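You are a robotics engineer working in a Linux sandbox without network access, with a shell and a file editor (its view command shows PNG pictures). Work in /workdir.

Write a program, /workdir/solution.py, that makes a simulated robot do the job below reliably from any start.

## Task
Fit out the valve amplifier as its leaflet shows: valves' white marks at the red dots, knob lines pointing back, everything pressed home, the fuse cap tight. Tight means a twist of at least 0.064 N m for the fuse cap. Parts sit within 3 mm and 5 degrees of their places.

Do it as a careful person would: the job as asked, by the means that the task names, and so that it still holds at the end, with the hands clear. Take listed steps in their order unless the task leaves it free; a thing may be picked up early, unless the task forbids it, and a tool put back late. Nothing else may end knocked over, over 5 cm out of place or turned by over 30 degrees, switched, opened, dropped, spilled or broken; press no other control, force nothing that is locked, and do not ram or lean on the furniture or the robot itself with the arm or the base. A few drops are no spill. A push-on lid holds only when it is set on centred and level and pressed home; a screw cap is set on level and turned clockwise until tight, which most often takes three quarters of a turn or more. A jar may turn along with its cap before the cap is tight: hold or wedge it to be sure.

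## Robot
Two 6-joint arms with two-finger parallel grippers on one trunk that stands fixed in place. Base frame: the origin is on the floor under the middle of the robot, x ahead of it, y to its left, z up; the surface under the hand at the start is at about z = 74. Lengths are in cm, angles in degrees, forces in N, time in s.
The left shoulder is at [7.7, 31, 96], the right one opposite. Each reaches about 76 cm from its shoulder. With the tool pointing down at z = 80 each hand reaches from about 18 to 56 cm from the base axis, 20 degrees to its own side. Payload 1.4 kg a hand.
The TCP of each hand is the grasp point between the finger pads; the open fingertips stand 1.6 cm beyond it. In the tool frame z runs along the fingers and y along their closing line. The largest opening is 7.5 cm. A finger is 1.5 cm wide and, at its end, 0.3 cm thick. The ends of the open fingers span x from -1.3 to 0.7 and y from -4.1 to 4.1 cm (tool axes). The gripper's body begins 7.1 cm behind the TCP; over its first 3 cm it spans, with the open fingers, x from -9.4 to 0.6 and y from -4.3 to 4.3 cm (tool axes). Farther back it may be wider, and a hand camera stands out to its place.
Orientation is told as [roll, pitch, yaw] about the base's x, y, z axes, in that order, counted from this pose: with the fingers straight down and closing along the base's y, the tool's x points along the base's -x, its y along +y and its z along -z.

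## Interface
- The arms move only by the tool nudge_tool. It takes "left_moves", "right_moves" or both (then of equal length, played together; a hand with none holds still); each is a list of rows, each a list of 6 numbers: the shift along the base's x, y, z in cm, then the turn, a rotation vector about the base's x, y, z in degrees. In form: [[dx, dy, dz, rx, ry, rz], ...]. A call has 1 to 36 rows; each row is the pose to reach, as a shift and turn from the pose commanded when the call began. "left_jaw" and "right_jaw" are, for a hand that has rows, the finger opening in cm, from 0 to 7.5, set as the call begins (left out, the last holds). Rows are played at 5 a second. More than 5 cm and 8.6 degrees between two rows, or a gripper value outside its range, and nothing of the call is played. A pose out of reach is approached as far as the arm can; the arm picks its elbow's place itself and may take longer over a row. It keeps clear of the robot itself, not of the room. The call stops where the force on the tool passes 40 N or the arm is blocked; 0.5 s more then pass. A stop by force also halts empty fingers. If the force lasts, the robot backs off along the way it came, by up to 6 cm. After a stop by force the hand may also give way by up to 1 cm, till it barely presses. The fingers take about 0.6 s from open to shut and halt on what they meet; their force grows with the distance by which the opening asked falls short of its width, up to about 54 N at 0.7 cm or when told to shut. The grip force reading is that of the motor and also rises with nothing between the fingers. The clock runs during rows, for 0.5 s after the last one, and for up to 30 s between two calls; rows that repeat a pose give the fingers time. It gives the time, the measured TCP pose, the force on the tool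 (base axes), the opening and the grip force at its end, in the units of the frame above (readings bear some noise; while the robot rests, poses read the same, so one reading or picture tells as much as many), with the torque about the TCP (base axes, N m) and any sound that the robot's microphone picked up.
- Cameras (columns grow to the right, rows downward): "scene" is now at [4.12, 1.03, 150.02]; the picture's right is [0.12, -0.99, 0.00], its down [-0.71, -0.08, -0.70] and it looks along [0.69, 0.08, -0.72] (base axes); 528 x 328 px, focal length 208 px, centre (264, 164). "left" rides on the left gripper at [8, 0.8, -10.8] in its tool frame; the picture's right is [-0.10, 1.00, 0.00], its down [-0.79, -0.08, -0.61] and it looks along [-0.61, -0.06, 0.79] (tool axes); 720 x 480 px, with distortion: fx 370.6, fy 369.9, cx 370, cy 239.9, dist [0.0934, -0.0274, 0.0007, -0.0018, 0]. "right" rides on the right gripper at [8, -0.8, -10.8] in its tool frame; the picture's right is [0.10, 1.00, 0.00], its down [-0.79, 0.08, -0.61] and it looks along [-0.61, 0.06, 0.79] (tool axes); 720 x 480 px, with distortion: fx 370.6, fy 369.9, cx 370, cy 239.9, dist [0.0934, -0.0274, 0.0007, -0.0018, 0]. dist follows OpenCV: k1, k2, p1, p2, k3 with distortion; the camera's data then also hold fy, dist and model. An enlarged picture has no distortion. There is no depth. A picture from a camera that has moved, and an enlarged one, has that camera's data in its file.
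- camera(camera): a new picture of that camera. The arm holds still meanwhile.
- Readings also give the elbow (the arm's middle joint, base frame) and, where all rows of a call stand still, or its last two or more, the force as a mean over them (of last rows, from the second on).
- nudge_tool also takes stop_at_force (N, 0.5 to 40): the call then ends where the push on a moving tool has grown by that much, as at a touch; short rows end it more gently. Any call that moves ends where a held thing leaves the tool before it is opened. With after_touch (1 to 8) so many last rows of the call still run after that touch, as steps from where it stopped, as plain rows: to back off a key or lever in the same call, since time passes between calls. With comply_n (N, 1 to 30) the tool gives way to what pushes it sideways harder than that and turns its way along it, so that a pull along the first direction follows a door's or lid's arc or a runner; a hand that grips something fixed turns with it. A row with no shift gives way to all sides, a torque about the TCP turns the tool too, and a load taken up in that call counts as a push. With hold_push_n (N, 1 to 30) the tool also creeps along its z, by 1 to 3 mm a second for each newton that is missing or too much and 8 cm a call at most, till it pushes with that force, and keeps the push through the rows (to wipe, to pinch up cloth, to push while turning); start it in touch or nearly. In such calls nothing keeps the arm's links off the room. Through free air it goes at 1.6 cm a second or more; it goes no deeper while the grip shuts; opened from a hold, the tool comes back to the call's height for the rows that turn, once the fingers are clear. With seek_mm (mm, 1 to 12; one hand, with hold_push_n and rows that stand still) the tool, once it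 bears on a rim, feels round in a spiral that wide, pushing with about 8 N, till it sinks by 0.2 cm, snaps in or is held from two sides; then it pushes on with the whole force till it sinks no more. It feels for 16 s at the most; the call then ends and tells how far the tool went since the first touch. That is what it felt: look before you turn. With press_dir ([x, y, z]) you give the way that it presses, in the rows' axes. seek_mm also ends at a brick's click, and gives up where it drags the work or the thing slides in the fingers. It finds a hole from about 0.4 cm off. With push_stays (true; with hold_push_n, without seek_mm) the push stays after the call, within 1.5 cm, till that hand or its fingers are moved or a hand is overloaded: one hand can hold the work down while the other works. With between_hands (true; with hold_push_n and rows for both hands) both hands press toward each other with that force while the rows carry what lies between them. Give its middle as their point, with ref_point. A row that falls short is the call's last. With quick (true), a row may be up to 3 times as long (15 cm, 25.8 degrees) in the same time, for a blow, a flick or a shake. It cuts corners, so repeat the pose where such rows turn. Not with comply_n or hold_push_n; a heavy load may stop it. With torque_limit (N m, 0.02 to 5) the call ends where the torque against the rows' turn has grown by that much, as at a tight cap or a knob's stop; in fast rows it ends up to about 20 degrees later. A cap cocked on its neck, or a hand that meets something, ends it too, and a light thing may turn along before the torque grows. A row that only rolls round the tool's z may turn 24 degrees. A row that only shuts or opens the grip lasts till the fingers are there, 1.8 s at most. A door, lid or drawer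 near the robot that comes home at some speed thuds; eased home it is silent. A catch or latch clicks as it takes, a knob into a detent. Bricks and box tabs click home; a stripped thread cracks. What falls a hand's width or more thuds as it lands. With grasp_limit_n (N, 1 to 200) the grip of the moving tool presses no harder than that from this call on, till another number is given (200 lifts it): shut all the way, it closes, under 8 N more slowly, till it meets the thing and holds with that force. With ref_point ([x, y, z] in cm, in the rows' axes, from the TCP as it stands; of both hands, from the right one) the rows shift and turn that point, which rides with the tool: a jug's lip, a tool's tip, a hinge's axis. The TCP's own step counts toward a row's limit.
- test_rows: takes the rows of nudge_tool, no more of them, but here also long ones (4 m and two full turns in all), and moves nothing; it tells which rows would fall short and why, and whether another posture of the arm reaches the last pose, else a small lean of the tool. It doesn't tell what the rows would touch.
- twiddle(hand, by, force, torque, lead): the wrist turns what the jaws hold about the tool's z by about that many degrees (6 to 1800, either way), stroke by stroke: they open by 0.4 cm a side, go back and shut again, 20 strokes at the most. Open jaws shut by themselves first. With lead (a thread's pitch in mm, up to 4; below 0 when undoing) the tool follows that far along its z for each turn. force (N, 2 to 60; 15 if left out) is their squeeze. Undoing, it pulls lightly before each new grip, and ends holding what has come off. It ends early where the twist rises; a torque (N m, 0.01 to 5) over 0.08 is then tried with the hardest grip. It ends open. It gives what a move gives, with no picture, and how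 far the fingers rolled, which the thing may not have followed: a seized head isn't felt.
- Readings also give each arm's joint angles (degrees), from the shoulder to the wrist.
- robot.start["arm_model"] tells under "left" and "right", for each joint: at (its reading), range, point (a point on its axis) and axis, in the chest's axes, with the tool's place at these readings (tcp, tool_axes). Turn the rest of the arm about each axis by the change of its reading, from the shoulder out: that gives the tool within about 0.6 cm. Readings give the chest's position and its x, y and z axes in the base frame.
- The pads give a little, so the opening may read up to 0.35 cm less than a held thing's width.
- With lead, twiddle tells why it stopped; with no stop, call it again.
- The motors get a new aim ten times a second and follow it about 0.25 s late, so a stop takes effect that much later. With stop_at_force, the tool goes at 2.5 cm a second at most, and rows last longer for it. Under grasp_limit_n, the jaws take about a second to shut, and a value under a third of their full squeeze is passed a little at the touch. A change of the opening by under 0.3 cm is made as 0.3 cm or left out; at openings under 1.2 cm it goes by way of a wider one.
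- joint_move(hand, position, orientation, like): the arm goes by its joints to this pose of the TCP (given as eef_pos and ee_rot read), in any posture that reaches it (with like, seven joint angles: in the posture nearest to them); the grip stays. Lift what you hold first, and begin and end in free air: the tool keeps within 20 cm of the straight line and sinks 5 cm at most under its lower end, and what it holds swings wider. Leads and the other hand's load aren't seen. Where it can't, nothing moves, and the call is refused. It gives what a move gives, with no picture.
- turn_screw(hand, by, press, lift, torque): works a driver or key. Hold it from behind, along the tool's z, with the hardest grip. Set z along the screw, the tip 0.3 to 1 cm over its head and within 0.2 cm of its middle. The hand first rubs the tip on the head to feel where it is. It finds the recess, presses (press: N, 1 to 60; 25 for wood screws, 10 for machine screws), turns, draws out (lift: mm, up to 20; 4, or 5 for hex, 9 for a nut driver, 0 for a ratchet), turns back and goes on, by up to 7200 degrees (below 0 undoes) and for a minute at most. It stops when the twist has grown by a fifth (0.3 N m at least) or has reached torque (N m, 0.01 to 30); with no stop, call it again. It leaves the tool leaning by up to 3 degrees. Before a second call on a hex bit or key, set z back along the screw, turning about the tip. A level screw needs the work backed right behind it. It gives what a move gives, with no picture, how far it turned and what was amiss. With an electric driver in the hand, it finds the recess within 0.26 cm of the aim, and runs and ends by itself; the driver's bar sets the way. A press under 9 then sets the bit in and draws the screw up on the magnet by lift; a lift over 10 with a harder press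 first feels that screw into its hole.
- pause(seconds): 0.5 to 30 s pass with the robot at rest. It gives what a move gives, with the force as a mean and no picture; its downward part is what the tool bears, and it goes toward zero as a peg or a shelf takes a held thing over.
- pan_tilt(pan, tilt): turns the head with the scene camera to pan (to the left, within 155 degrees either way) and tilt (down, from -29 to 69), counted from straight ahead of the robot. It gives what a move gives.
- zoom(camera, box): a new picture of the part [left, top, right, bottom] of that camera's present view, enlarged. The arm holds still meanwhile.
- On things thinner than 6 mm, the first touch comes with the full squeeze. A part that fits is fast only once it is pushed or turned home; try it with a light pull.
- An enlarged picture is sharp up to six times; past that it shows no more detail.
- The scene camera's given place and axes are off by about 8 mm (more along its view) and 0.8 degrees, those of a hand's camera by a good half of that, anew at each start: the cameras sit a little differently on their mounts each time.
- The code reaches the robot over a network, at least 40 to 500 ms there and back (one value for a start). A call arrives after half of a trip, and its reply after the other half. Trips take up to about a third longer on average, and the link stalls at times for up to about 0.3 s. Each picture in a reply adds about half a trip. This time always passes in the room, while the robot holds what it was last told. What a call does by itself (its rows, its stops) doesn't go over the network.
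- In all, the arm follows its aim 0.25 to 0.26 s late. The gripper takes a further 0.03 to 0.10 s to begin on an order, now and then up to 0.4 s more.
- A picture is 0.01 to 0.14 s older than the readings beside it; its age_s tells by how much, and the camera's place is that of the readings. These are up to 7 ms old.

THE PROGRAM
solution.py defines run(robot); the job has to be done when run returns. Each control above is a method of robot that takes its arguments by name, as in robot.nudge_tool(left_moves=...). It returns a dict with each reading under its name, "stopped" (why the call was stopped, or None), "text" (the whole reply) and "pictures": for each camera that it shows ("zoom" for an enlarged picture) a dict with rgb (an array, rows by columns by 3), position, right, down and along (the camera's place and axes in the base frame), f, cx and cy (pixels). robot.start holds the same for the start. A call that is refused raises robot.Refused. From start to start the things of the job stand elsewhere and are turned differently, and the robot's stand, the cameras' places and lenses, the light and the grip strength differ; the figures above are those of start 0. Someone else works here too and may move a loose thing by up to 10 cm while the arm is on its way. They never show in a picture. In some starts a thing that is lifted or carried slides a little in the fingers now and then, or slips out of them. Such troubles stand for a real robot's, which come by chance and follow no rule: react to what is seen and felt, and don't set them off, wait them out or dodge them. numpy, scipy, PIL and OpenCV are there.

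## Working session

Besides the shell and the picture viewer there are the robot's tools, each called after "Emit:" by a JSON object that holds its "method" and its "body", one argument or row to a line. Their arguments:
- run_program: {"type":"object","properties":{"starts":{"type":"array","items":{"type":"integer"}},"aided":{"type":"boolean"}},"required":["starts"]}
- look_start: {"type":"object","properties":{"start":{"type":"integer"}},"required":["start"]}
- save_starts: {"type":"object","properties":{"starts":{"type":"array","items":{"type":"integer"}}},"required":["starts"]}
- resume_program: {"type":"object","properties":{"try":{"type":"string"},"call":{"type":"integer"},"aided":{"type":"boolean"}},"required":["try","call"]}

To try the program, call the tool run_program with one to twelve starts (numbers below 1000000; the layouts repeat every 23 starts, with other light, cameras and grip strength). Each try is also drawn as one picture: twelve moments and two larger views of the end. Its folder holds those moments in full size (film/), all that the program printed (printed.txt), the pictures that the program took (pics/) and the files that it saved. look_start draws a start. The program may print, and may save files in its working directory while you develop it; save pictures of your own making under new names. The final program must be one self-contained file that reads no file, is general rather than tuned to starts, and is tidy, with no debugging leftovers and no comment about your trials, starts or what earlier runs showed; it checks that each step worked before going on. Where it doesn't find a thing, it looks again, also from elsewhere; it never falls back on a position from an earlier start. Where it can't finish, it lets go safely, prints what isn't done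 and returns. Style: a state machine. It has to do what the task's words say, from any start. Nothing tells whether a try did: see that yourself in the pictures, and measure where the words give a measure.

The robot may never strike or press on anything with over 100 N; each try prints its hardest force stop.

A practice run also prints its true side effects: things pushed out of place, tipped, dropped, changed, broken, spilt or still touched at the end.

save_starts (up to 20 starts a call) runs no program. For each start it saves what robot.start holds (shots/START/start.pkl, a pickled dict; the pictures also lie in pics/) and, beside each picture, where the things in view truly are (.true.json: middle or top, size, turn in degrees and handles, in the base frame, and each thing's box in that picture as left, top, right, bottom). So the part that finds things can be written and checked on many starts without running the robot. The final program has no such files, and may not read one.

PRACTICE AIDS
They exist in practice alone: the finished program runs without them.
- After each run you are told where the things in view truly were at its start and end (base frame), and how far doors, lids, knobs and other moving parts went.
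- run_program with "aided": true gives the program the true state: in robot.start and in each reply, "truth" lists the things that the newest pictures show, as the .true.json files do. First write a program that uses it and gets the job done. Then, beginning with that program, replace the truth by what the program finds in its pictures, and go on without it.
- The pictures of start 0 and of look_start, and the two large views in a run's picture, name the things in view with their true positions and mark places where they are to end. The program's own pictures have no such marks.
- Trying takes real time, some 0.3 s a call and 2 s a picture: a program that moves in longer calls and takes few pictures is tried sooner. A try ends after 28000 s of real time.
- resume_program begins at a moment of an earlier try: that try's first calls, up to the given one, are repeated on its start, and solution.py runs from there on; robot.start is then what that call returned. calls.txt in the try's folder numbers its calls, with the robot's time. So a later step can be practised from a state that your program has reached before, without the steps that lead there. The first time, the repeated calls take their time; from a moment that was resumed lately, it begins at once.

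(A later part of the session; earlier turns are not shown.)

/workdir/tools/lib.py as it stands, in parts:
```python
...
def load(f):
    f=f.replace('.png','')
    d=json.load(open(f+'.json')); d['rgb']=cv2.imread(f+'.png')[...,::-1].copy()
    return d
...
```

```bash
cd /workdir; cat src/plan.py src/see.py exp/dbg.py exp/aid.py exp/h.py exp/e6.py exp/e7.py tools/lib.py tools/shape.py tools/plans.py tools/mont.py
```

```text
# ---------------------------------------------------------------- planning

LEANS = range(10, 56, 5)
SLACK = 0.7


class Room:
    """What stands on the table, as solids."""

    def __init__(self):
        self.amplifier, self.parts, self.blocks = None, parts_in_order(), {}

    def solids(self, without=None):
        found = [(shape, self.amplifier @ at) for shape, at in FITTINGS + [(box, np.eye(4)) for box in CHASSIS]]
        found += [(part.body, part.place) for part in self.parts if part is not without and part.place is not None]
        return found + list(self.blocks.items()) + [(ROBOT_PLATE, np.eye(4))]

    def seat(self, part):
        return self.amplifier @ part.seat


def clearance(tool, skin, solids):
    """Least gap between the hand and the solids; the fingertips may come closer than the rest."""
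    points = apply(tool, skin)
    allowance = np.interp(skin[:, 2], (0.0, 1.6), (0.0, 0.6))
    gap = (points[:, 2] - TABLE + 1.5 * allowance).min()
    for shape, place in solids:
        local = apply(inverse(place), points)
        if (np.maximum(local.min(axis=0) - shape.high, shape.low - local.max(axis=0)) < gap).all():
            gap = min(gap, (shape.distance(local) + allowance).min())
    return gap


def strain(arm, tool):
    """How awkward a pose is for the arm: 0 when easy, infinite when it cannot be taken."""
    q = arm.belief.joints_for(tool)
    if q is None:
        return math.inf
    limits = arm.kinematics.limits
    spare = min((q - limits[:, 0]).min(), (limits[:, 1] - q).min(), q[2] - arm.kinematics.crank - 22)
    if spare < 4:
        return math.inf
    return 12 / spare + (abs(q[4] - 90) / 50) ** 2


def awkwardness(arm, tool, skin, solids, rises):
    """Cost of working at a pose and of coming down to it from these heights."""
    cost = max(strain(arm, shifted(tool, UP * rise)) for rise in rises)
    if cost < math.inf:
        gap = min(clearance(shifted(tool, UP * rise), skin, solids) for rise in rises[:-1])
        cost += math.inf if gap < 0.1 else 3 * max(0.0, 1.3 - gap) ** 2 / gap ** 0.5
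    return cost


class Plan:
    def __init__(self, cost, arm, lean, pick_heading, seat_heading):
        self.cost, self.arm, self.lean = cost, arm, lean
        self.pick_heading, self.seat_heading = pick_heading, seat_heading


def plan_transfer(room, arms, part):
    """The best arm and hold for taking the part from where it stands to its seat, or None."""
    solids, seat, best = room.solids(without=part), room.seat(part), None
    wide, snug = (np.concatenate(Gripper(part.width + extra).skin()) for extra in (2 * SLACK, 0.7))
    for arm in arms:
        for lean in LEANS:
            def pick(turn):
                return awkwardness(arm, part.place @ part.hold(turn, lean), wide, solids, (0, 3, 9))

            seats = {turn: awkwardness(arm, seat @ part.hold(turn, lean), snug, solids, (0, 2.5, part.entry + 4))
                     + (turn / 70) ** 2 + ((lean - 25) / 20) ** 2 for turn in part.turns}
            seats = {turn: cost for turn, cost in seats.items() if cost < (best.cost if best else math.inf)}
            if part.keyed:
                options = [(cost + pick(turn), turn, turn) for turn, cost in seats.items()]
            elif seats:
                turn = min(seats, key=seats.get)
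                options = [(seats[turn] + pick(first), first, turn) for first in range(-180, 180, 15)]
            else:
                options = []
            for cost, first, last in options:
                if cost < (best.cost if best else math.inf):
                    best = Plan(cost, arm, lean, first, last)
    return best


def plan_view(room, arms, point, distance, facing, lean_wanted):
    """An arm and a pose from which its camera sees the point in the free half of its picture."""
    solids, skin, options = room.solids(), np.concatenate(Gripper(7.5).skin()), []
    for arm in arms:
        for heading in range(-180, 180, 15):
            for lean in range(lean_wanted - 40, lean_wanted + 31, 10):
                R = hand_rotation(facing + heading, lean)
                eye = point - distance * R @ arm.mount[:3, :3] @ unit(vec(0, -0.3, 1))
                tool = pose(eye - R @ arm.mount[:3, 3], R)
                cost = strain(arm, tool) + (heading / 45) ** 2 + ((lean - lean_wanted) / 18) ** 2
                if cost < math.inf:
                    options.append((cost, len(options), arm, tool, eye))
    for _, _, arm, tool, eye in sorted(options):
        screened = hidden(point[None], eye, [(ROBOT_PLATE, np.eye(4), 1.0)])[0]
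        if not screened and clearance(tool, skin, solids) > 2.5:
            return arm, tool
    return None, None


def plan_route(arm, goal, skin, solids):
    """Postures that lead the hand to the goal with room to spare: straight there, or up and over."""
    start = arm.tool
    ends = [(T[:3, 3], clearance(T, skin, solids)) for T in (start, goal)]

    def shortfall(first, last):
        worst = 0.0
        for share in np.linspace(0, 1, 3 + int(np.abs(last - first).max() / 2.5))[1:]:
            T = arm.belief.tool(first + share * (last - first))
            needed = min([3.0] + [min(gap - 0.15, 1.0) + 0.15 * np.linalg.norm(T[:3, 3] - at) for at, gap in ends])
            worst = max(worst, needed - clearance(T, skin, solids))
        return worst

    def exits(T):
        """The best few ways from a pose up into the open, as postures and their shortfall."""
        here, found = arm.belief.joints_for(T), []
        inward = unit((arm.kinematics.foot - T[:3, 3]) * (1, 1, 0))
        for top in (0, 89, 95, 101, 107):
            for back in (0, 6, 13, -7):
                rise = max(top - T[2, 3], 0)
                way = [arm.belief.joints_for(shifted(T, UP * rise * share + inward * back * share ** 2))
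                       for share in (0.33, 0.67, 1.0)]
                if (rise or not top) and all(q is not None and arm.allows(q) for q in way):
                    found.append((rise + abs(back), way))
        return here, found

    (first, outs), (last, ins) = exits(start), exits(goal)
    if last is None:
        return None
    first = arm.joints if first is None else first
    known, best = {}, (math.inf, None)

    def leg(end, way):
        if id(way) not in known:
            known[id(way)] = max(shortfall(a, b) for a, b in zip([end] + way, way))
        return known[id(way)]

    for _, out, back in sorted(((a + b, out, back) for a, out in outs or [(0, [first])] for b, back in ins),
                               key=lambda option: option[0]):
        worst = max(leg(first, out), leg(last, back))
        if worst < best[0]:
            worst = max(worst, shortfall(out[-1], back[-1]))
        if worst < best[0]:
            best = worst, out + back[::-1] + [last]
        if worst <= 0:
            break
    return best[1] if best[0] < 1.5 else None
# ------------------------------------------------- seeing with a hand camera

def calibrate_mount(arm, view):
    """Find where the hand camera truly sits from the open fingers in its picture."""
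    T, marks = inverse(arm.mount), finger_marks(arm.opening)
    depths = [shifted(T, (0, 0, d)) for d in np.arange(-1.6, 1.7, 0.2)]
    starts = search(view, marks, T, disc(1.6, 0.08, arm.mount[:3, 0], arm.mount[:3, 1]), depths, 0.08, 3)
    fits = [refine([view], lambda _: marks, start, start, (1, 1, 1, 0.4, 0.4, 0.4), (0.2, 0.12, 0.08, 0.05, 0.05))
            for start in starts]
    best = max(fits, key=lambda fit: fit.support)
    if best.support > 0.75:
        arm.mount = inverse(best.T)
    return best.support > 0.75


def sight_amplifier(arm, view, place, solids):
    """Find the amplifier in a hand camera's picture and correct the belief about the hand by it."""
    expected, slopes = arm.belief.expect(arm.joints, arm.mount, place)
    spread = slopes @ arm.belief.covariance @ slopes.T + np.diag(vec(0.02, 0.02, 0.02, 0.05, 0.05, 0.05) ** 2)
    local = [(shape, inverse(place) @ at, margin) for shape, at, margin in solids]

    def marks_for(T):
        hand = (Gripper(arm.opening), inverse(T) @ inverse(arm.mount), 0.15)
        return amplifier_marks(inverse(T)[:3, 3], local + [hand])

    marks = marks_for(expected)
    doubt = math.sqrt(np.linalg.eigvalsh(spread[:3, :3])[-1])
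    fits = [refine([view], marks_for, expected, expected, spread, (0.3, 0.2, 0.12, 0.07, 0.05))]
    if fits[0].support < 0.7:
        turns, heights = ((-5, -2.5, 0, 2.5, 5), (-1.4, -0.7, 0, 0.7, 1.4)) if doubt > 0.5 else ((-1.5, 0, 1.5), (0,))
        variants = [expected @ pose((0, 0, z), rot_z(turn)) for turn in turns for z in heights]
        for start in search(view, marks, expected, disc(min(4 * doubt + 0.6, 3.5), 0.2), variants, 0.2, 3):
            fits.append(refine([view], marks_for, start, expected, spread, (0.5, 0.4, 0.3, 0.2, 0.12, 0.07, 0.05)))
    best = max(fits, key=lambda fit: fit.support)
    if best.support > 0.5:
        arm.belief.learn(slopes, spread, own_step(best.T, expected), best.covariance)
    return best
import pickle, time
np.set_printoptions(precision=2,suppress=True,linewidth=220)
LOGF=open('log.txt','w'); KEEP=[]
def log(*a): print(*a,file=LOGF,flush=True)
def keep(**k):
    KEEP.append(k); pickle.dump(KEEP,open('keep.pkl','wb'))
def truth(r,word):
    return [(t['centre'],t['yaw'],t['tilt']) for t in r.get('truth',[]) if word in t['name']]
def state(a,tag=''):
    r=a.link.reading; qc=a.kinematics.solve(a.command); T=a.tool
    log(f"{tag:9s} t={r['time']:.0f} p={T[:3,3]} cmd-q={qc-a.joints if qc is not None else None} F={a.force} M={r[a.side+'_torque']} o={a.opening} g={r[a.side+'_finger_force']}", r['stopped'] or '', r.get('sound') or r.get('sounds') or '')
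TRUE_NAME={'rectifier':'red rectifier valve','output R':'black output valve','output L':'black output valve','driver':'small driver valve','shield':'valve shield','fuse':'glass fuse','fuse cap':'fuse cap','small knob':'small knob','large knob':'large knob'}
CENTRE={'rectifier':3.65,'output R':3.95,'output L':3.95,'driver':3.0,'shield':4.8,'fuse':1.6,'fuse cap':1.1,'small knob':.94,'large knob':.94}
def true_pose(part,t): return pose(vec(*t['centre'])-UP*CENTRE[part.name],rot_z(t['yaw']+90))
def room_from_truth(room,things,amp=None):
    by=lambda n:[t for t in things if t['name']==n]
    flat=lambda t:pose((t['centre'][0],t['centre'][1],74),rot_z(t['yaw']+90))
    room.amplifier=(flat(by('valve amplifier')[0]) if by('valve amplifier') else amp)@pose((-.2,.1,0))
    if by('valve block'): room.blocks[VALVE_BLOCK]=flat(by('valve block')[0])
    if by('fuse block'): room.blocks[FUSE_BLOCK]=flat(by('fuse block')[0])
    for p in room.parts:
        c=by(TRUE_NAME[p.name])
        if p.name=='fuse' and not c: c=[dict(t,centre=t['centre'][:2]+[76.0]) for t in by('fuse block')]
        if p.name.startswith('output'):
            c=sorted(c,key=lambda t:apply(inverse(room.amplifier),t['centre'])[0])[p.name=='output L':]
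        if c: p.place=true_pose(p,c[0]); p.place[2,3]=74+p.stands
def amp_of(n):
    n%=23
    return pose((36.8,39.6,74),rot_z(45)) if n in (10,13,18) else pose((39.6,-36.8,74),rot_z(-45)) if n in (11,14,21) else pose((54,2,74))
class H:
    def __init__(s,robot,amp=(54,2,0)):
        s.robot=robot; s.link=Link(robot); s.R=Arm(s.link,'right'); s.L=Arm(s.link,'left')
        s.AMP=pose((amp[0],amp[1],74),rot_z(amp[2]))
        for a in (s.R,s.L): log(calibrate_mount(a,View(robot.start['pictures'][a.side])),a.mount[:3,3])
    def go(s,a,T,**k): return a.glide([a.belief.joints_for(T)],**k)
    def sight(s,a,solids=()):
        v=s.link.picture(a.side); before=a.tool
        f=sight_amplifier(a,v,s.AMP,solids)
        log('sight',round(f.support,2),f.count,difference(a.tool,before))
        s.note(a,'sight',support=f.support,seen=s.AMP@inverse(f.T)@inverse(a.mount)); return v
    def note(s,a,kind,**k):
        keep(kind=kind,n=s.robot._n-1,side=a.side,q=a.joints,trail=a.trail,tool=a.tool,mount=a.mount,opening=a.opening,truth=s.link.reading.get('truth'),F=a.force,**k)
    def zoom(s,a,v,P,half):
        z=s.link.close_up(a.side,v,apply(inverse(a.tool@a.mount),np.array(P,float).reshape(-1,3)),half); s.note(a,'zoom'); return z
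    def scene_zoom(s,P,half):
        v=View(s.robot.start['pictures']['scene']); return s.link.close_up('scene',v,apply(inverse(v.pose),np.array(P,float).reshape(-1,3)),half)
    def st(s,a,tag,word):
        r=s.link.reading; extra=[l for l in r['text'].split('\n') if not any(l.startswith(p) for p in ('left','right','chest','head','time','truth'))]
        log(f"{tag:7s} t={r['time']:.0f} p={a.tool[:3,3]} tr={a.trail} F={a.force} M={r[a.side+'_torque']} o={a.opening} g={r[a.side+'_finger_force']}",truth(r,word),r['stopped'] or '',' | '.join(extra)[:260])
def run(robot):
    h=H(robot); R=h.R; link=h.link; W='rectifier'
    (x,y,_),yaw,_=truth(robot.start,W)[0]; part=pose((x,y,76),rot_z(yaw+90))
    hold=pose((0,0,5.0),hand_rotation(20,25))
    h.go(R,pose((38,-20,97),hand_rotation(20,15)))
    h.go(R,pose((48,-3,91),hand_rotation(25,20)),rest=1); h.sight(R)
    G=part@hold
    h.go(R,shifted(G,(0,0,10)),rest=1,jaw=5.4); h.sight(R)
    R.line(shifted(G,(0,0,5))); log(R.settle(shifted(G,(0,0,5)),within=.1)); h.sight(R)
    R.line(G,step=.7); log(R.settle(G,within=.08)); h.st(R,'at',W); h.sight(R)
    R.grip(0,rows=8,grasp_limit_n=40); h.st(R,'grip',W); h.sight(R)
    for dz in (.6,1.2,2): R.line(shifted(G,(0,0,dz)),step=.3,rest=2); h.st(R,'lift',W)
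    R.line(shifted(G,(0,0,13))); h.st(R,'up',W)
    S=h.AMP@pose((0,SOCKET_Y[W],SOCKET_TOP)); P=S@hold
    h.go(R,shifted(P,(0,0,9))); v=h.sight(R); h.zoom(R,v,apply(R.tool@inverse(hold),[(0,0,-1.4),(0,0,2.4)]),1.0); h.st(R,'over',W)
    R.line(shifted(P,(0,0,2.5))); tip=inverse(hold)[:3,3]
    def settle(G,n=8):
        for i in range(n):
            m=R.settle(G,tip,tries=1); log('   ',round(m,3),apply(G,tip)-apply(R.tool,tip),R.belief.joints_for(G)-R.joints,R.trail)
            if m<.05: break
    v=h.sight(R); settle(shifted(P,(0,0,2.1)))
    v=h.sight(R); h.zoom(R,v,apply(S,[(0,0,0),(0,0,4.2)]),1.0); h.st(R,'hover',W)
    R.line(shifted(P,(0,0,1.2)),step=.3); h.st(R,'in',W)
    for f in np.arange(2.5,28,2.5):
        R.glide([R.bearing(shifted(P,(0,0,.3)),vec(0,0,-f),(0,0,0))],pace=.25,rest=2); h.st(R,'push%g'%f,W)
        if f in (10,20): v=link.picture('right'); h.zoom(R,v,apply(S,[(0,0,0),(0,0,3.5)]),1.0)
        if link.reading['stopped']: break
    v=h.sight(R); h.zoom(R,v,apply(S,[(0,0,0),(0,0,3.5)]),1.0)
    R.glide([R.joints],pace=.5,rest=2); h.st(R,'relax',W)
    R.glide([R.joints],pace=.5,rest=2); h.st(R,'relax',W); h.sight(R)
    R.grip(4.8); h.st(R,'open',W)
    R.line(shifted(R.tool,(0,0,7))); h.sight(R); h.st(R,'end',W)
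def run(robot):
    h=H(robot); link=h.link; arms=[h.L,h.R]
    pan=robot.start['head pan, tilt'][0]
    amp=pose((36.8,39.6,74),rot_z(45)) if pan>22 else pose((39.6,-36.8,74),rot_z(-45)) if pan<-22 else pose((54,2,74))
    room=Room(); room_from_truth(room,robot.start['truth'],amp); h.AMP=room.amplifier
    v=View(robot.start['pictures']['scene']); h.scene_zoom(apply(h.AMP,(0,0,4)),13); keep(kind='scene',n=robot._n-1)
    facing=rotvec(h.AMP[:3,:3])[2]; skin=np.concatenate(Gripper(7.5).skin())
    def look(point,dist,lean):
        t=time.process_time(); a,T=plan_view(room,arms,apply(h.AMP,point),dist,facing,lean)
        if a is None: log('no view',point); return
        for o in arms:
            if o is not a and np.linalg.norm(o.tool[:2,3]-T[:2,3])<35:
                sg=1 if o.side=='left' else -1
                o.glide(plan_route(o,pose((20,sg*50,102),hand_rotation(sg*30,0)),skin,room.solids()))
        way=plan_route(a,T,skin,room.solids()); log(a.side,T[:3,3],a.belief.joints_for(T),round(time.process_time()-t,1))
        log(a.glide(way,rest=1),difference(a.read,a.command)); h.sight(a)
    for point in ((-3,19,0),(-14,17,0),(-3,-24,0),(-14,-26,0)): look(point,45,10)
    for p in room.parts:
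        if p.place is not None and p.name in ('rectifier','shield','fuse','fuse cap','small knob','large knob'):
            look(apply(inverse(h.AMP)@p.place,(0,0,min(p.body.top/2,4) if p.name!='rectifier' else 1)),30 if p.name in ('rectifier','shield') else 22,20)
import sys,json,glob,pickle,os,time
os.chdir('/workdir')
for f in ('kin','vision','model','parts','arm','plan','see'): exec(compile(open('src/%s.py'%f).read(),'src/%s.py'%f,'exec'))
exec(open('exp/aid.py').read())
np.set_printoptions(precision=2,suppress=True,linewidth=200)
class FakeRobot:
    def __init__(s,n): s.start=pickle.load(open('shots/%d/start.pkl'%n,'rb'))
def all_truth(n):
    out={}
    for m in (n,n+23):
        for f in glob.glob('shots/%d/pics/*.true.json'%m):
            d=json.load(open(f))
            for t in (d if isinstance(d,list) else d.get('things',d)): out[(t['name'],tuple(t['centre']))]=t
    return list(out.values())
def load(f):
    f=f.replace('.png','')
    d=json.load(open(f+'.json')); d['rgb']=cv2.imread(f+'.png')[...,::-1].copy()
    return d
def show(name,im): cv2.imwrite('/workdir/view/'+name+'.png',np.ascontiguousarray(im[...,::-1]) if im.ndim==3 else im)
s_=open('tools/shape.py').read(); exec(s_[s_.index('def draw'):])
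def kept(run): return pickle.load(open(run+'/keep.pkl','rb'))
def view_of(run,k):
    return View(load(pic_files(run)[k['n']]))
def pic_files(run):
    calls=[int(l.split()[0]) for l in open(run+'/calls.txt') if l.split()[3] in ('camera','zoom')]
    return dict(zip(calls,[f for f in sorted(glob.glob(run+'/pics/*.png'),key=lambda f:int(f.split('/')[-1].split('_')[0])) if '/000_' not in f]))
def run_truth(run):
    out={}
    for k in kept(run):
        for t in k.get('truth') or []: out[(t['name'],tuple(t['centre']))]=t
    return list(out.values())
import sys; sys.path.insert(0,'/workdir/tools')
from common import *
exec(open('/workdir/src/vision.py').read())
def draw(view,T,marks,crop=None,scale=1,gamma=0.7,size=None):
    uv=view.project(apply(T,marks.points))
    im=(255*(view.rgb/255)**gamma).astype(np.uint8)
    x0=y0=0
    if crop is not None and len(uv):
        lo=np.maximum(uv.min(0)-crop,0).astype(int); hi=(uv.max(0)+crop).astype(int); x0,y0=lo
        im=im[y0:hi[1],x0:hi[0]]
    if im.size==0: return np.zeros((10,10,3),np.uint8)
    if size: scale=min(size[0]/im.shape[1],size[1]/im.shape[0])
    im=cv2.resize(im,None,fx=scale,fy=scale,interpolation=cv2.INTER_CUBIC)
    for (u,v),s in zip(uv,marks.spot):
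        cv2.circle(im,(int(((u-x0+.5)*scale-.5)*16),int(((v-y0+.5)*scale-.5)*16)),14,(0,255,0) if s==0 else (255,0,255),-1,cv2.LINE_AA,4)
    return im
def tile(ims,cols):
    h=max(i.shape[0] for i in ims); w=max(i.shape[1] for i in ims); rows=(len(ims)+cols-1)//cols
    M=np.zeros((rows*h,cols*w,3),np.uint8)
    for k,i in enumerate(ims): M[k//cols*h:k//cols*h+i.shape[0],k%cols*w:k%cols*w+i.shape[1]]=i
    return M
def shape_fit(obs,fn,g0,sig,reaches=(.3,.2,.1,.06,.04,.03,.03),free_pose=None,ties=None):
    """obs: list of (view,T object-in-camera); fn(g,eye,frozen)->Marks. Shape parameters g; optionally each pose free with sigma."""
    g0=np.array(g0,float); g=g0.copy(); Ts=[T for _,T in obs]; T0=list(Ts); n=len(g)
    for reach in reaches:
        H=np.zeros((n+6*len(obs),)*2); b=np.zeros(len(H)); H[:n,:n]=np.diag(1/np.array(sig,float)**2); b[:n]=-H[:n,:n]@(g-g0); stats=[]
        for k,(v,_) in enumerate(obs):
            T=Ts[k]; eye=inverse(T)[:3,3]; sl=np.s_[n+6*k:n+6*k+6]
            s=np.array(free_pose if free_pose is not None else [1e-5]*6); H[sl,sl]+=np.diag(1/s**2); b[sl]-=own_step(T,T0[k])/s**2
            m,vis=fn(g,eye,T,k)
            vis=vis&v.contains(v.project(apply(T,m.points)))
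            if vis.sum()<3: stats.append(0); continue
            mm=m[vis]; found,nrm,w=find_edges(v,T,mm,reach)
            px,slopes=pixel_slopes(v,T,mm.points); miss=((found-px)*nrm).sum(1)
            J=np.zeros((len(mm),len(H))); J[:,sl]=np.einsum('nk,nkp->np',nrm,slopes)
            for i in range(n):
                gg=g.copy(); gg[i]+=1e-4; m2,_=fn(gg,eye,T,None)
                if len(m2)==len(m): J[:,i]=((v.project(apply(T,m2.points[vis]))-px)*nrm).sum(1)/1e-4
            noise=np.maximum(.35*reach*v.focal[0]/apply(T,mm.points)[:,2],.6); w=w/(1+(miss/noise)**2)**2/noise**2
            H+=J.T@(J*w[:,None]); b+=J.T@(w*miss); stats.append(round(float((np.abs(miss)<1.5*noise).mean()),2))
        d=np.linalg.solve(H,b); g+=d[:n]; Ts=[nudged(T,d[n+6*k:n+6*k+6]) for k,T in enumerate(Ts)]
    return g,np.sqrt(np.diag(np.linalg.inv(H)))[:n],Ts,stats
exec(open('/workdir/tools/lib.py').read())
for n in map(int,sys.argv[1:]):
    link=Link(FakeRobot(n)); arms=[Arm(link,s) for s in ('left','right')]
    room=Room(); room_from_truth(room,all_truth(n),amp_of(n)); out=[]; t=time.time()
    for p in room.parts:
        if p.place is None: out.append(p.name[:3]+'?'); p.place=room.seat(p); continue
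        pl=plan_transfer(room,arms,p)
        out.append(p.name[:3]+(':NONE' if pl is None else ':%s%d/%d/%d=%.1f'%(pl.arm.side[0].upper(),pl.lean,pl.pick_heading,pl.seat_heading,pl.cost)))
        p.place=room.seat(p)
    print(n,' '.join(out),'%.0fs'%(time.time()-t),flush=True)
import sys, cv2, numpy as np
# usage: mont.py out cols scale files...
out, cols, scale = sys.argv[1], int(sys.argv[2]), float(sys.argv[3])
ims=[]
for f in sys.argv[4:]:
    im=cv2.imread(f); im=cv2.resize(im,None,fx=scale,fy=scale,interpolation=cv2.INTER_CUBIC if scale>1 else cv2.INTER_AREA)
    cv2.putText(im,'/'.join(f.split('/')[-3:])[-34:].replace('/pics',''),(3,12),0,0.4,(0,255,255),1)
    ims.append(im)
h=max(i.shape[0] for i in ims); w=max(i.shape[1] for i in ims)
rows=(len(ims)+cols-1)//cols
M=np.zeros((rows*h,cols*w,3),np.uint8)
for k,i in enumerate(ims):
    M[k//cols*h:k//cols*h+i.shape[0],k%cols*w:k%cols*w+i.shape[1]]=i
cv2.imwrite(out,M)
```

```bash
cd /workdir; ls runs runs/013_start2 runs/013_start2/pics; python3 tools/mont.py view/a.png 3 0.62 $(ls runs/013_start2/pics/*.png | grep -v 000_ | head -12)
```

```text
runs:
001_start0
004_start0
005_start0
006_start0
007_start0
008_start0
009_start0
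010_start0
011_start0
012_start0
013_start10
013_start2
013_start21
013_start31

runs/013_start2:
calls.txt
film
film.png
keep.pkl
log.txt
pics
printed.txt
solution.py

runs/013_start2/pics:
000_left.json
000_left.png
000_right.json
000_right.png
000_scene.json
000_scene.png
001_zoom.json
001_zoom.png
003_left.json
003_left.png
006_left.json
006_left.png
008_right.json
008_right.png
011_right.json
011_right.png
013_right.json
013_right.png
016_left.json
016_left.png
019_left.json
019_left.png
021_left.json
021_left.png
024_right.json
024_right.png
026_left.json
026_left.png
```

View /workdir/view/a.png

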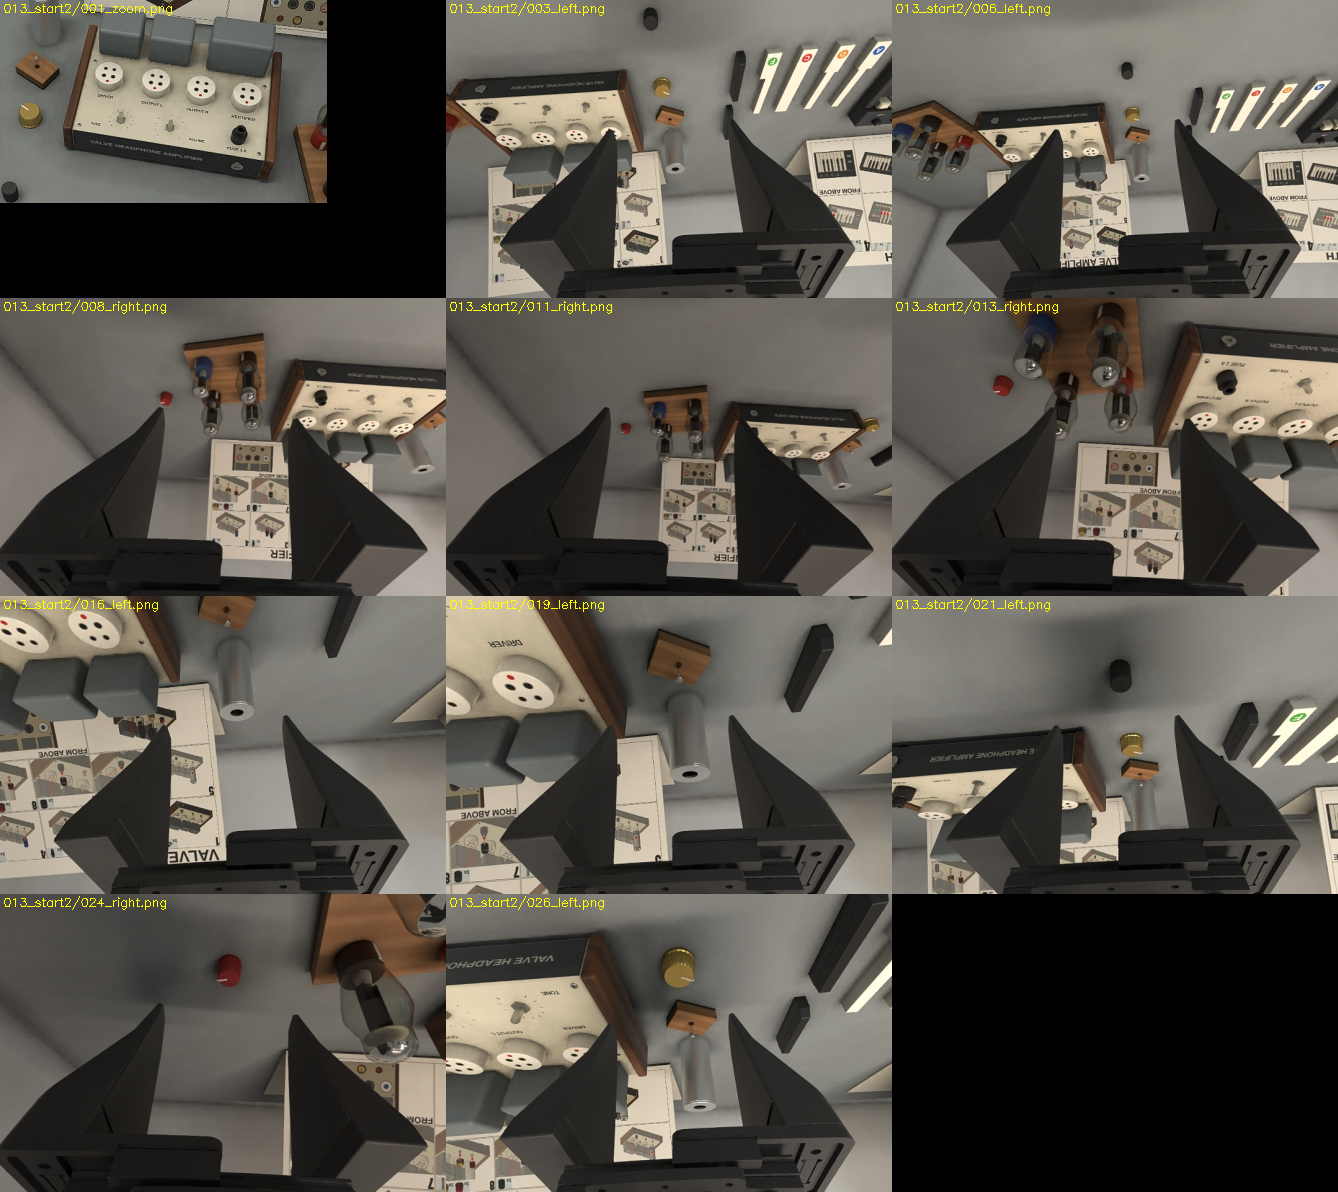

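View /workdir/start0/pics/000_scene.png

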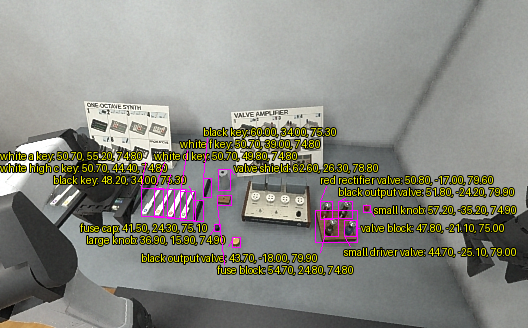

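```bash
cd /workdir; ls runs/005_start0/pics/*.png | tr '\n' ' '; cat tools/parts2.py; python3 tools/mont.py view/a.png 4 0.5 $(ls runs/005_start0/pics/*zoom.png | tail -16)
```

```text
runs/005_start0/pics/000_left.png runs/005_start0/pics/000_right.png runs/005_start0/pics/000_scene.png runs/005_start0/pics/003_right.png runs/005_start0/pics/004_zoom.png runs/005_start0/pics/007_right.png runs/005_start0/pics/008_zoom.png runs/005_start0/pics/012_right.png runs/005_start0/pics/013_zoom.png runs/005_start0/pics/017_right.png runs/005_start0/pics/018_zoom.png runs/005_start0/pics/019_zoom.png runs/005_start0/pics/020_zoom.png runs/005_start0/pics/023_right.png runs/005_start0/pics/025_right.png runs/005_start0/pics/028_right.png runs/005_start0/pics/029_zoom.png runs/005_start0/pics/035_left.png runs/005_start0/pics/037_zoom.png runs/005_start0/pics/039_left.png runs/005_start0/pics/040_zoom.png runs/005_start0/pics/043_left.png runs/005_start0/pics/044_zoom.png runs/005_start0/pics/048_left.png runs/005_start0/pics/049_zoom.png runs/005_start0/pics/050_zoom.png runs/005_start0/pics/052_left.png runs/005_start0/pics/053_zoom.png runs/005_start0/pics/057_left.png runs/005_start0/pics/058_zoom.png import sys; sys.path.insert(0,'/workdir/tools')
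from shape import *
P='/workdir/runs/005_start0/pics/'
def lathe_marks(profile,rings,flanks,eye,sp):
    m=Marks()
    for i in rings: m+=ring_marks(1.0,0,sp).moved(np.diag([profile[i][0],profile[i][0],1,1])).moved(pose((0,0,profile[i][1])))
    for i in flanks:
        f=flank_marks(profile[i],profile[i+1],eye,1e9)
        (r1,z1),(r2,z2)=profile[i],profile[i+1]
        for p,t in zip(f.points,f.tangents):
            L=np.hypot(r2-r1,z2-z1); m+=Marks(p+t*L*np.linspace(-.42,.42,12)[:,None],t)
    return m
def fit(name,xyz,prof,g0,sig,rings,flanks,px,extra=None,reaches=(.2,.12,.08,.05,.03,.02,.02,.015),sp=.1):
    v=View(load(P+name)); T=inverse(v.pose)@pose(xyz)
    top=apply(T,(0,0,prof(g0)[-1][1])); d=v.rays([px])[0]*np.linalg.norm(top); T=shifted(T,d-top)
    def fn(g,eye,T,k):
        pr=prof(g); m=lathe_marks(pr,rings,flanks,eye,sp)
        if extra: m+=extra(g)
        return m,(~hidden(m.points,eye,[(Lathe(pr),np.eye(4),-.03)]) if k is not None else None)
    g,s,Ts,st=shape_fit([(v,T)],fn,g0,sig,reaches=reaches,free_pose=(1,1,1,2,2,.01))
    print(name,g,s,st,own_step(Ts[0],T)); m,vis=fn(g,inverse(Ts[0])[:3,3],Ts[0],0)
    return draw(v,Ts[0],m[vis],crop=40,size=(520,520))
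ims=[fit('013_zoom',(57.2,-35.2,74),lambda g:[(g[0],0),(g[0],g[1]),(g[2],g[1]+.05),(g[3],g[5]-.1),(g[4],g[5])],(1.05,.35,1.0,.88,.82,1.87),(.001,.1,.1,.1,.1,.001),(0,4),(0,2),(293,338)),
 fit('044_zoom',(36.9,15.9,74),lambda g:[(g[0],0),(g[0],g[1]),(g[2],g[1]+.05),(g[3],g[5]-.1),(g[4],g[5])],(1.45,.35,1.35,1.25,1.17,1.87),(.001,.1,.1,.1,.1,.001),(0,4),(0,2),(403,270)),
 fit('040_zoom',(41.5,24.3,74),lambda g:[(g[0],0),(g[0],g[2]-.08),(g[1],g[2])],(.98,.9,2.2),(.1,.1,.001),(0,2),(0,),(385,268)),
 fit('058_zoom',(62.6,26.3,74),lambda g:[(g[0],0),(g[0],g[2]-.08),(g[1],g[2])],(2,1.93,9.6,.75),(.001,.1,.2,.1),(0,2),(0,),(387,366),extra=lambda g:ring_marks(1,0,.2).moved(np.diag([g[3],g[3],1,1])).moved(pose((0,0,g[2]))),reaches=(.4,.3,.2,.1,.06,.04,.04)),
 fit('037_zoom',(54.7,24.8,74.4),lambda g:[(g[3],1.2),(g[3],g[1]),(g[0],g[1]),(g[0],3.2-.05),(g[2],3.2)],(.3,2.6,.26,.28,.36),(.001,.1,.05,.05,.1),(2,4),(0,2),(374,312),extra=lambda g:ring_marks(1,0,.3).moved(np.diag([g[4],g[4],1,1])).moved(pose((0,0,1.2))),reaches=(.1,.08,.05,.03,.02,.02),sp=.25)]
show('p',tile(ims,3))
```

View /workdir/view/a.png

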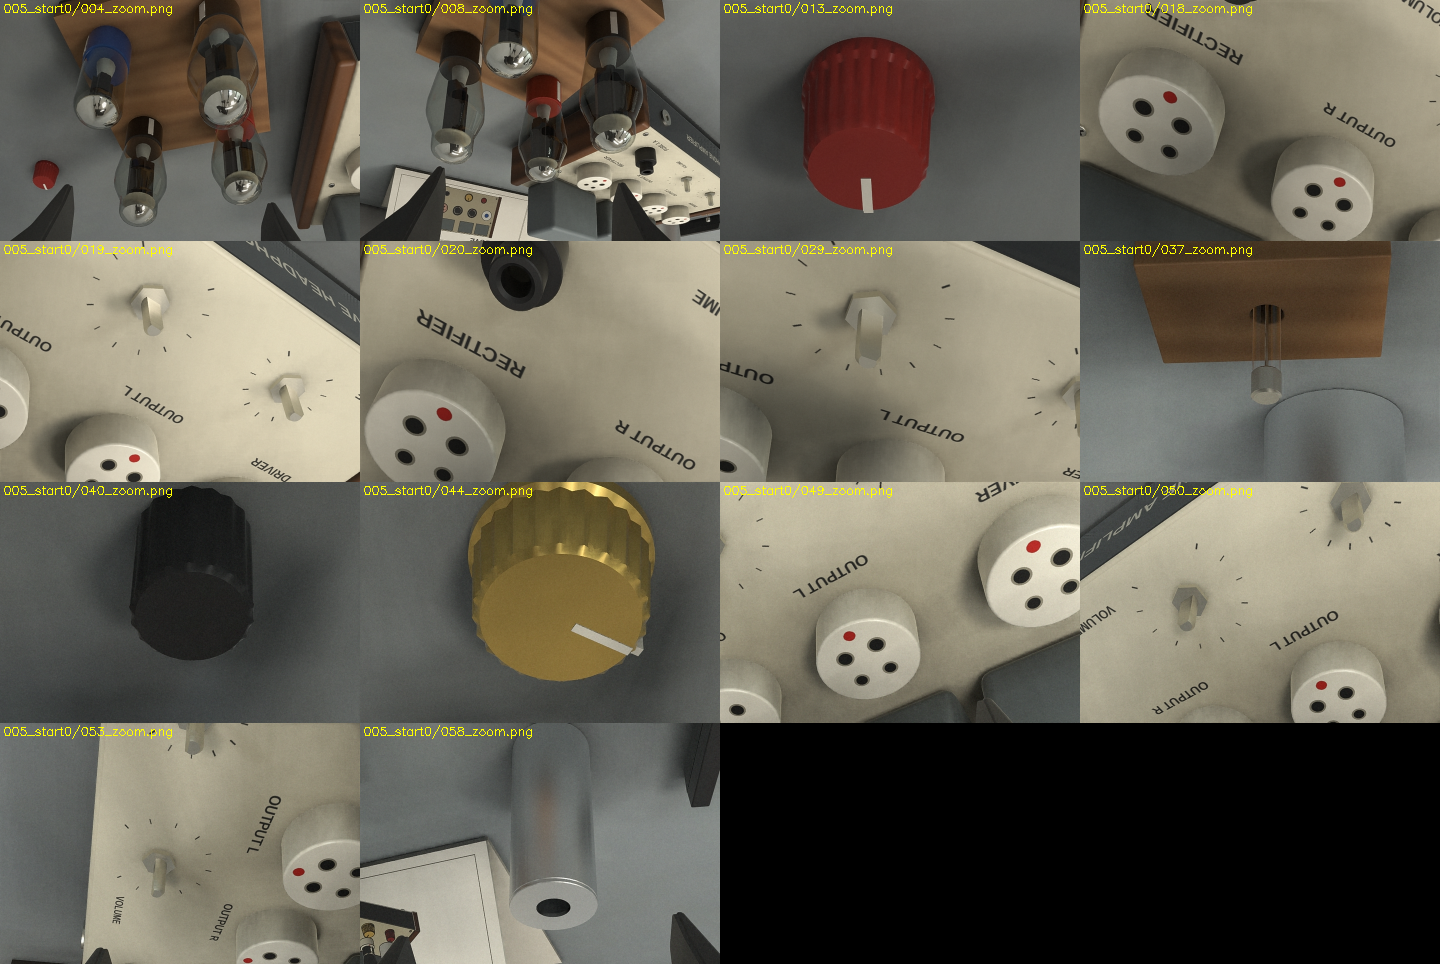

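```bash
cd /workdir; cut -c1-250 runs/012_start0/log.txt | tail -42; python3 - <<'E'
import pickle
s=pickle.load(open('shots/0/start.pkl','rb')); print([k for k in s]); print(s['pictures']['scene'].keys())
E
```

```text
sight 0.91 194 [ 0.06  0.1   0.03  0.08 -0.11 -0.01]
0.07600856804349584
at      t=19 p=[ 50.86 -16.95  81.03] tr=[-0.2  -0.46  0.1  -0.33 -0.32 -0.14] F=[-1.2 -0.7 -0.3] M=[-0.03, -0.01, 0.0] o=5.4 g=0.0 [([50.8, -17.0, 79.6], -102.0, 0)]  
sight 0.86 163 [ 0.08 -0.03 -0.05 -0.07  0.01 -0.02]
grip    t=23 p=[ 50.95 -16.99  81.  ] tr=[-0.09 -0.44  0.11 -0.33 -0.02 -0.13] F=[ 0.43  0.36 -0.27] M=[0.02, 0.02, -0.02] o=3.64 g=32.3 [([50.8, -17.0, 79.7], -102.0, 1)]  
sight 0.86 167 [-0.    0.02 -0.01  0.05  0.05  0.03]
lift    t=26 p=[ 50.74 -16.9   81.34] tr=[ 0.08 -1.19  0.33  0.3   0.36  0.17] F=[ 3.47  0.62 -1.7 ] M=[0.04, 0.0, 0.04] o=3.64 g=32.2 [([50.7, -17.1, 80.0], -102.0, 1)]  
lift    t=27 p=[ 50.77 -17.08  81.81] tr=[-0.08 -1.2  -0.51  0.74  0.38  0.16] F=[ 1.08  0.04 -2.59] M=[0.03, -0.04, 0.01] o=3.64 g=32.3 [([50.7, -17.1, 80.5], -102.0, 1)]  
lift    t=30 p=[ 50.6  -17.    82.67] tr=[ 0.04 -1.01 -0.61  0.42  0.01 -0.35] F=[-0.52 -0.63 -2.43] M=[0.02, -0.02, -0.01] o=3.64 g=32.1 [([50.5, -17.3, 81.3], -102.0, 1)]  
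up      t=33 p=[ 50.77 -17.16  93.6 ] tr=[-0.06 -1.19 -0.46  0.33 -0.36  0.02] F=[-0.6  1.3 -1.5] M=[-0.01, -0.01, 0.02] o=3.64 g=32.2 [([50.6, -17.2, 92.3], -102.0, 1)]  
sight 0.84 147 [-0.02 -0.15  0.01 -0.08  0.12 -0.27]
over    t=34 p=[53.98 -7.32 94.72] tr=[ 0.16  1.37 -1.93  1.11 -0.38 -0.23] F=[-9.  -4.4 -3.9] M=[0.03, -0.02, -0.01] o=3.64 g=32.3 [([53.9, -7.4, 93.4], -91.0, 2)]  
sight 0.85 225 [-0.   -0.08 -0.04 -0.1  -0.   -0.18]
    0.226 [ 0.13 -0.18  0.12] [-0.13 -0.12 -0.01 -0.    0.32  0.12] [ 0.14  0.41  0.22 -0.66 -0.16 -0.02]
    0.165 [0.06 0.1  0.38] [ 0.06 -0.01 -0.82  0.68  0.01  0.1 ] [-0.06 -0.49 -0.63  0.15  0.19 -0.03]
    0.202 [ 0.18 -0.01  0.3 ] [-0.1   0.04 -0.7   0.41 -0.01  0.04] [ 0.02 -0.35 -1.41  0.64  0.13 -0.08]
    0.202 [-0.17 -0.06 -0.29] [ 0.04  0.03  0.52 -0.2   0.07  0.09] [-0.08 -0.28 -0.96  0.52  0.19 -0.01]
    0.058 [ 0.06 -0.    0.06] [ 0.    0.07 -0.24  0.13  0.12  0.14] [-0.1  -0.19 -0.09 -0.02  0.2   0.04]
    0.106 [0.   0.11 0.02] [ 0.09  0.07 -0.15  0.03  0.02  0.13] [ 0.01 -0.15 -0.31  0.18  0.31  0.02]
    0.092 [ 0.09 -0.01  0.06] [-0.06 -0.01 -0.08 -0.07 -0.    0.08] [ 0.06 -0.2  -0.46  0.05  0.23 -0.03]
    0.108 [0.05 0.09 0.07] [ 0.1   0.04 -0.18 -0.    0.13  0.13] [-0.02 -0.11 -0.47  0.1   0.31  0.03]
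sight 0.83 225 [-0.08  0.16  0.02  0.09  0.04  0.24]
hover   t=47 p=[53.88 -6.84 87.45] tr=[-0.02 -0.11 -0.47  0.1   0.31  0.03] F=[-5.4 -2.7 -1.6] M=[0.02, -0.01, 0.0] o=3.64 g=32.7 [([53.8, -6.8, 86.1], -90.0, 1)]  
in      t=50 p=[53.9  -6.93 86.87] tr=[-0.14  0.91  0.73 -1.08  0.54  0.17] F=[-3.3 -1.1  1.8] M=[0.01, 0.05, 0.0] o=3.64 g=32.0 [([53.8, -6.8, 85.6], -90.0, 1)]  
push2.5 t=52 p=[53.81 -6.85 86.68] tr=[-0.07  1.91  0.98 -0.39  0.16 -0.09] F=[3.14 2.05 6.94] M=[-0.06, 0.13, 0.01] o=3.64 g=32.5 [([53.7, -6.8, 85.5], -90.0, 1)]  
push5   t=53 p=[53.8  -6.81 86.34] tr=[-0.1   2.44  1.51  0.68  0.12 -0.13] F=[-2.72 -1.24  5.68] M=[0.01, 0.06, 0.0] o=3.6 g=31.9 [([53.8, -6.8, 85.2], -90.0, 1)]  
push7.5 t=55 p=[53.77 -6.84 86.21] tr=[-0.09  3.31  1.85  1.68  0.04 -0.21] F=[-2.78 -1.18  7.88] M=[0.01, 0.08, -0.01] o=3.6 g=32.0 [([53.8, -6.8, 85.1], -90.0, 1)]  
push10  t=57 p=[53.74 -6.84 86.13] tr=[-0.07  4.28  2.12  2.78  0.11 -0.2 ] F=[-3.24 -1.25 10.24] M=[0.0, 0.01, -0.02] o=3.6 g=31.6 [([53.8, -6.8, 85.1], -90.0, 1)]  
push12.5 t=59 p=[53.71 -6.85 86.01] tr=[-0.11  5.24  2.32  3.94 -0.   -0.14] F=[ 0.8   0.93 14.07] M=[-0.04, 0.12, -0.03] o=3.6 g=32.0 [([53.8, -6.8, 85.0], -90.0, 1)]  
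push15  t=61 p=[53.71 -6.86 85.91] tr=[-0.07  5.91  3.14  4.58  0.04 -0.19] F=[ 1.43  1.38 16.39] M=[-0.03, 0.14, -0.05] o=3.6 g=31.3 [([53.8, -6.8, 85.0], -90.0, 1)]  
push17.5 t=63 p=[53.63 -6.88 85.45] tr=[-0.11  6.41  3.49  5.66 -0.06 -0.16] F=[-1.49 -0.8  16.32] M=[0.11, 0.06, -0.02] o=3.6 g=31.8 [([53.8, -6.8, 84.6], -90.0, 1)]  heard: snap
push20  t=64 p=[53.56 -6.96 85.38] tr=[-0.05  7.47  3.65  6.67 -0.05 -0.28] F=[ 0.23  0.41 19.43] M=[0.13, 0.13, 0.01] o=3.6 g=32.1 [([53.8, -6.8, 84.6], -90.0, 1)]  
push22.5 t=67 p=[53.38 -7.04 85.14] tr=[-0.01  8.38  3.74  7.6   0.05 -0.26] F=[ 0.72  0.35 21.98] M=[0.14, 0.09, -0.03] o=3.6 g=31.6 [([53.8, -6.8, 84.6], -90.0, 1)]  
push25  t=69 p=[53.36 -6.98 85.05] tr=[-0.03  8.68  5.32  7.55  0.13 -0.28] F=[-2.51 -1.38 23.25] M=[0.23, 0.03, 0.01] o=3.6 g=31.5 [([53.8, -6.8, 84.6], -90.0, 1)]  
push27.5 t=70 p=[53.3  -7.06 84.88] tr=[ 0.06  9.68  5.36  8.75  0.19 -0.3 ] F=[ 1.37  0.41 26.48] M=[0.19, 0.13, -0.06] o=3.6 g=31.6 [([53.8, -6.8, 84.6], -90.0, 1)]  
sight 0.11 278 [ 0. -0.  0.  0. -0.  0.]
relax   t=75 p=[53.81 -6.85 85.8 ] tr=[ 0.04  0.98 -0.1   1.03  0.02 -0.09] F=[3.57 1.95 3.62] M=[0.03, 0.04, -0.05] o=3.6 g=31.5 [([53.8, -6.8, 84.6], -90.0, 1)]  
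relax   t=76 p=[53.83 -6.84 85.83] tr=[-0.    0.06 -0.07  0.11 -0.01  0.  ] F=[-1.41 -0.75  0.12] M=[0.06, -0.03, -0.03] o=3.6 g=31.1 [([53.8, -6.8, 84.6], -90.0, 1)]  
sight 0.77 244 [ 0.03 -0.    0.04 -0.08 -0.06 -0.03]
open    t=79 p=[53.86 -6.84 85.88] tr=[-0.    0.06 -0.05  0.09 -0.01  0.  ] F=[0.12 0.41 0.12] M=[0.03, 0.01, 0.02] o=4.82 g=0.0 [([53.8, -6.8, 84.6], -90.0, 1)]  
sight 0.8 174 [-0.05 -0.08  0.02 -0.04  0.13 -0.08]
end     t=81 p=[53.83 -6.87 92.88] tr=[ 0.05  1.15 -1.    0.96  0.1   0.11] F=[ 0.4 -1.9 -0.4] M=[0.0, -0.05, 0.07] o=4.82 g=0.0 [([53.8, -6.8, 84.6], -90.0, 1)]  
['stopped', 'text', 'time', 'left_eef_pos', 'left_ee_rot', 'left_wrist_force', 'left_torque', 'left_opening', 'left_finger_force', 'left_joint angles', 'left_elbow', 'right_eef_pos', 'right_ee_rot', 'right_wrist_force', 'right_torque', 'right_opening', 'right_finger_force', 'right_joint angles', 'right_elbow', 'chest position', 'chest axes', 'head pan, tilt', 'pictures', 'arm_model']
dict_keys(['position', 'right', 'down', 'along', 'f', 'cx', 'cy', 'age_s', 'rgb'])
```

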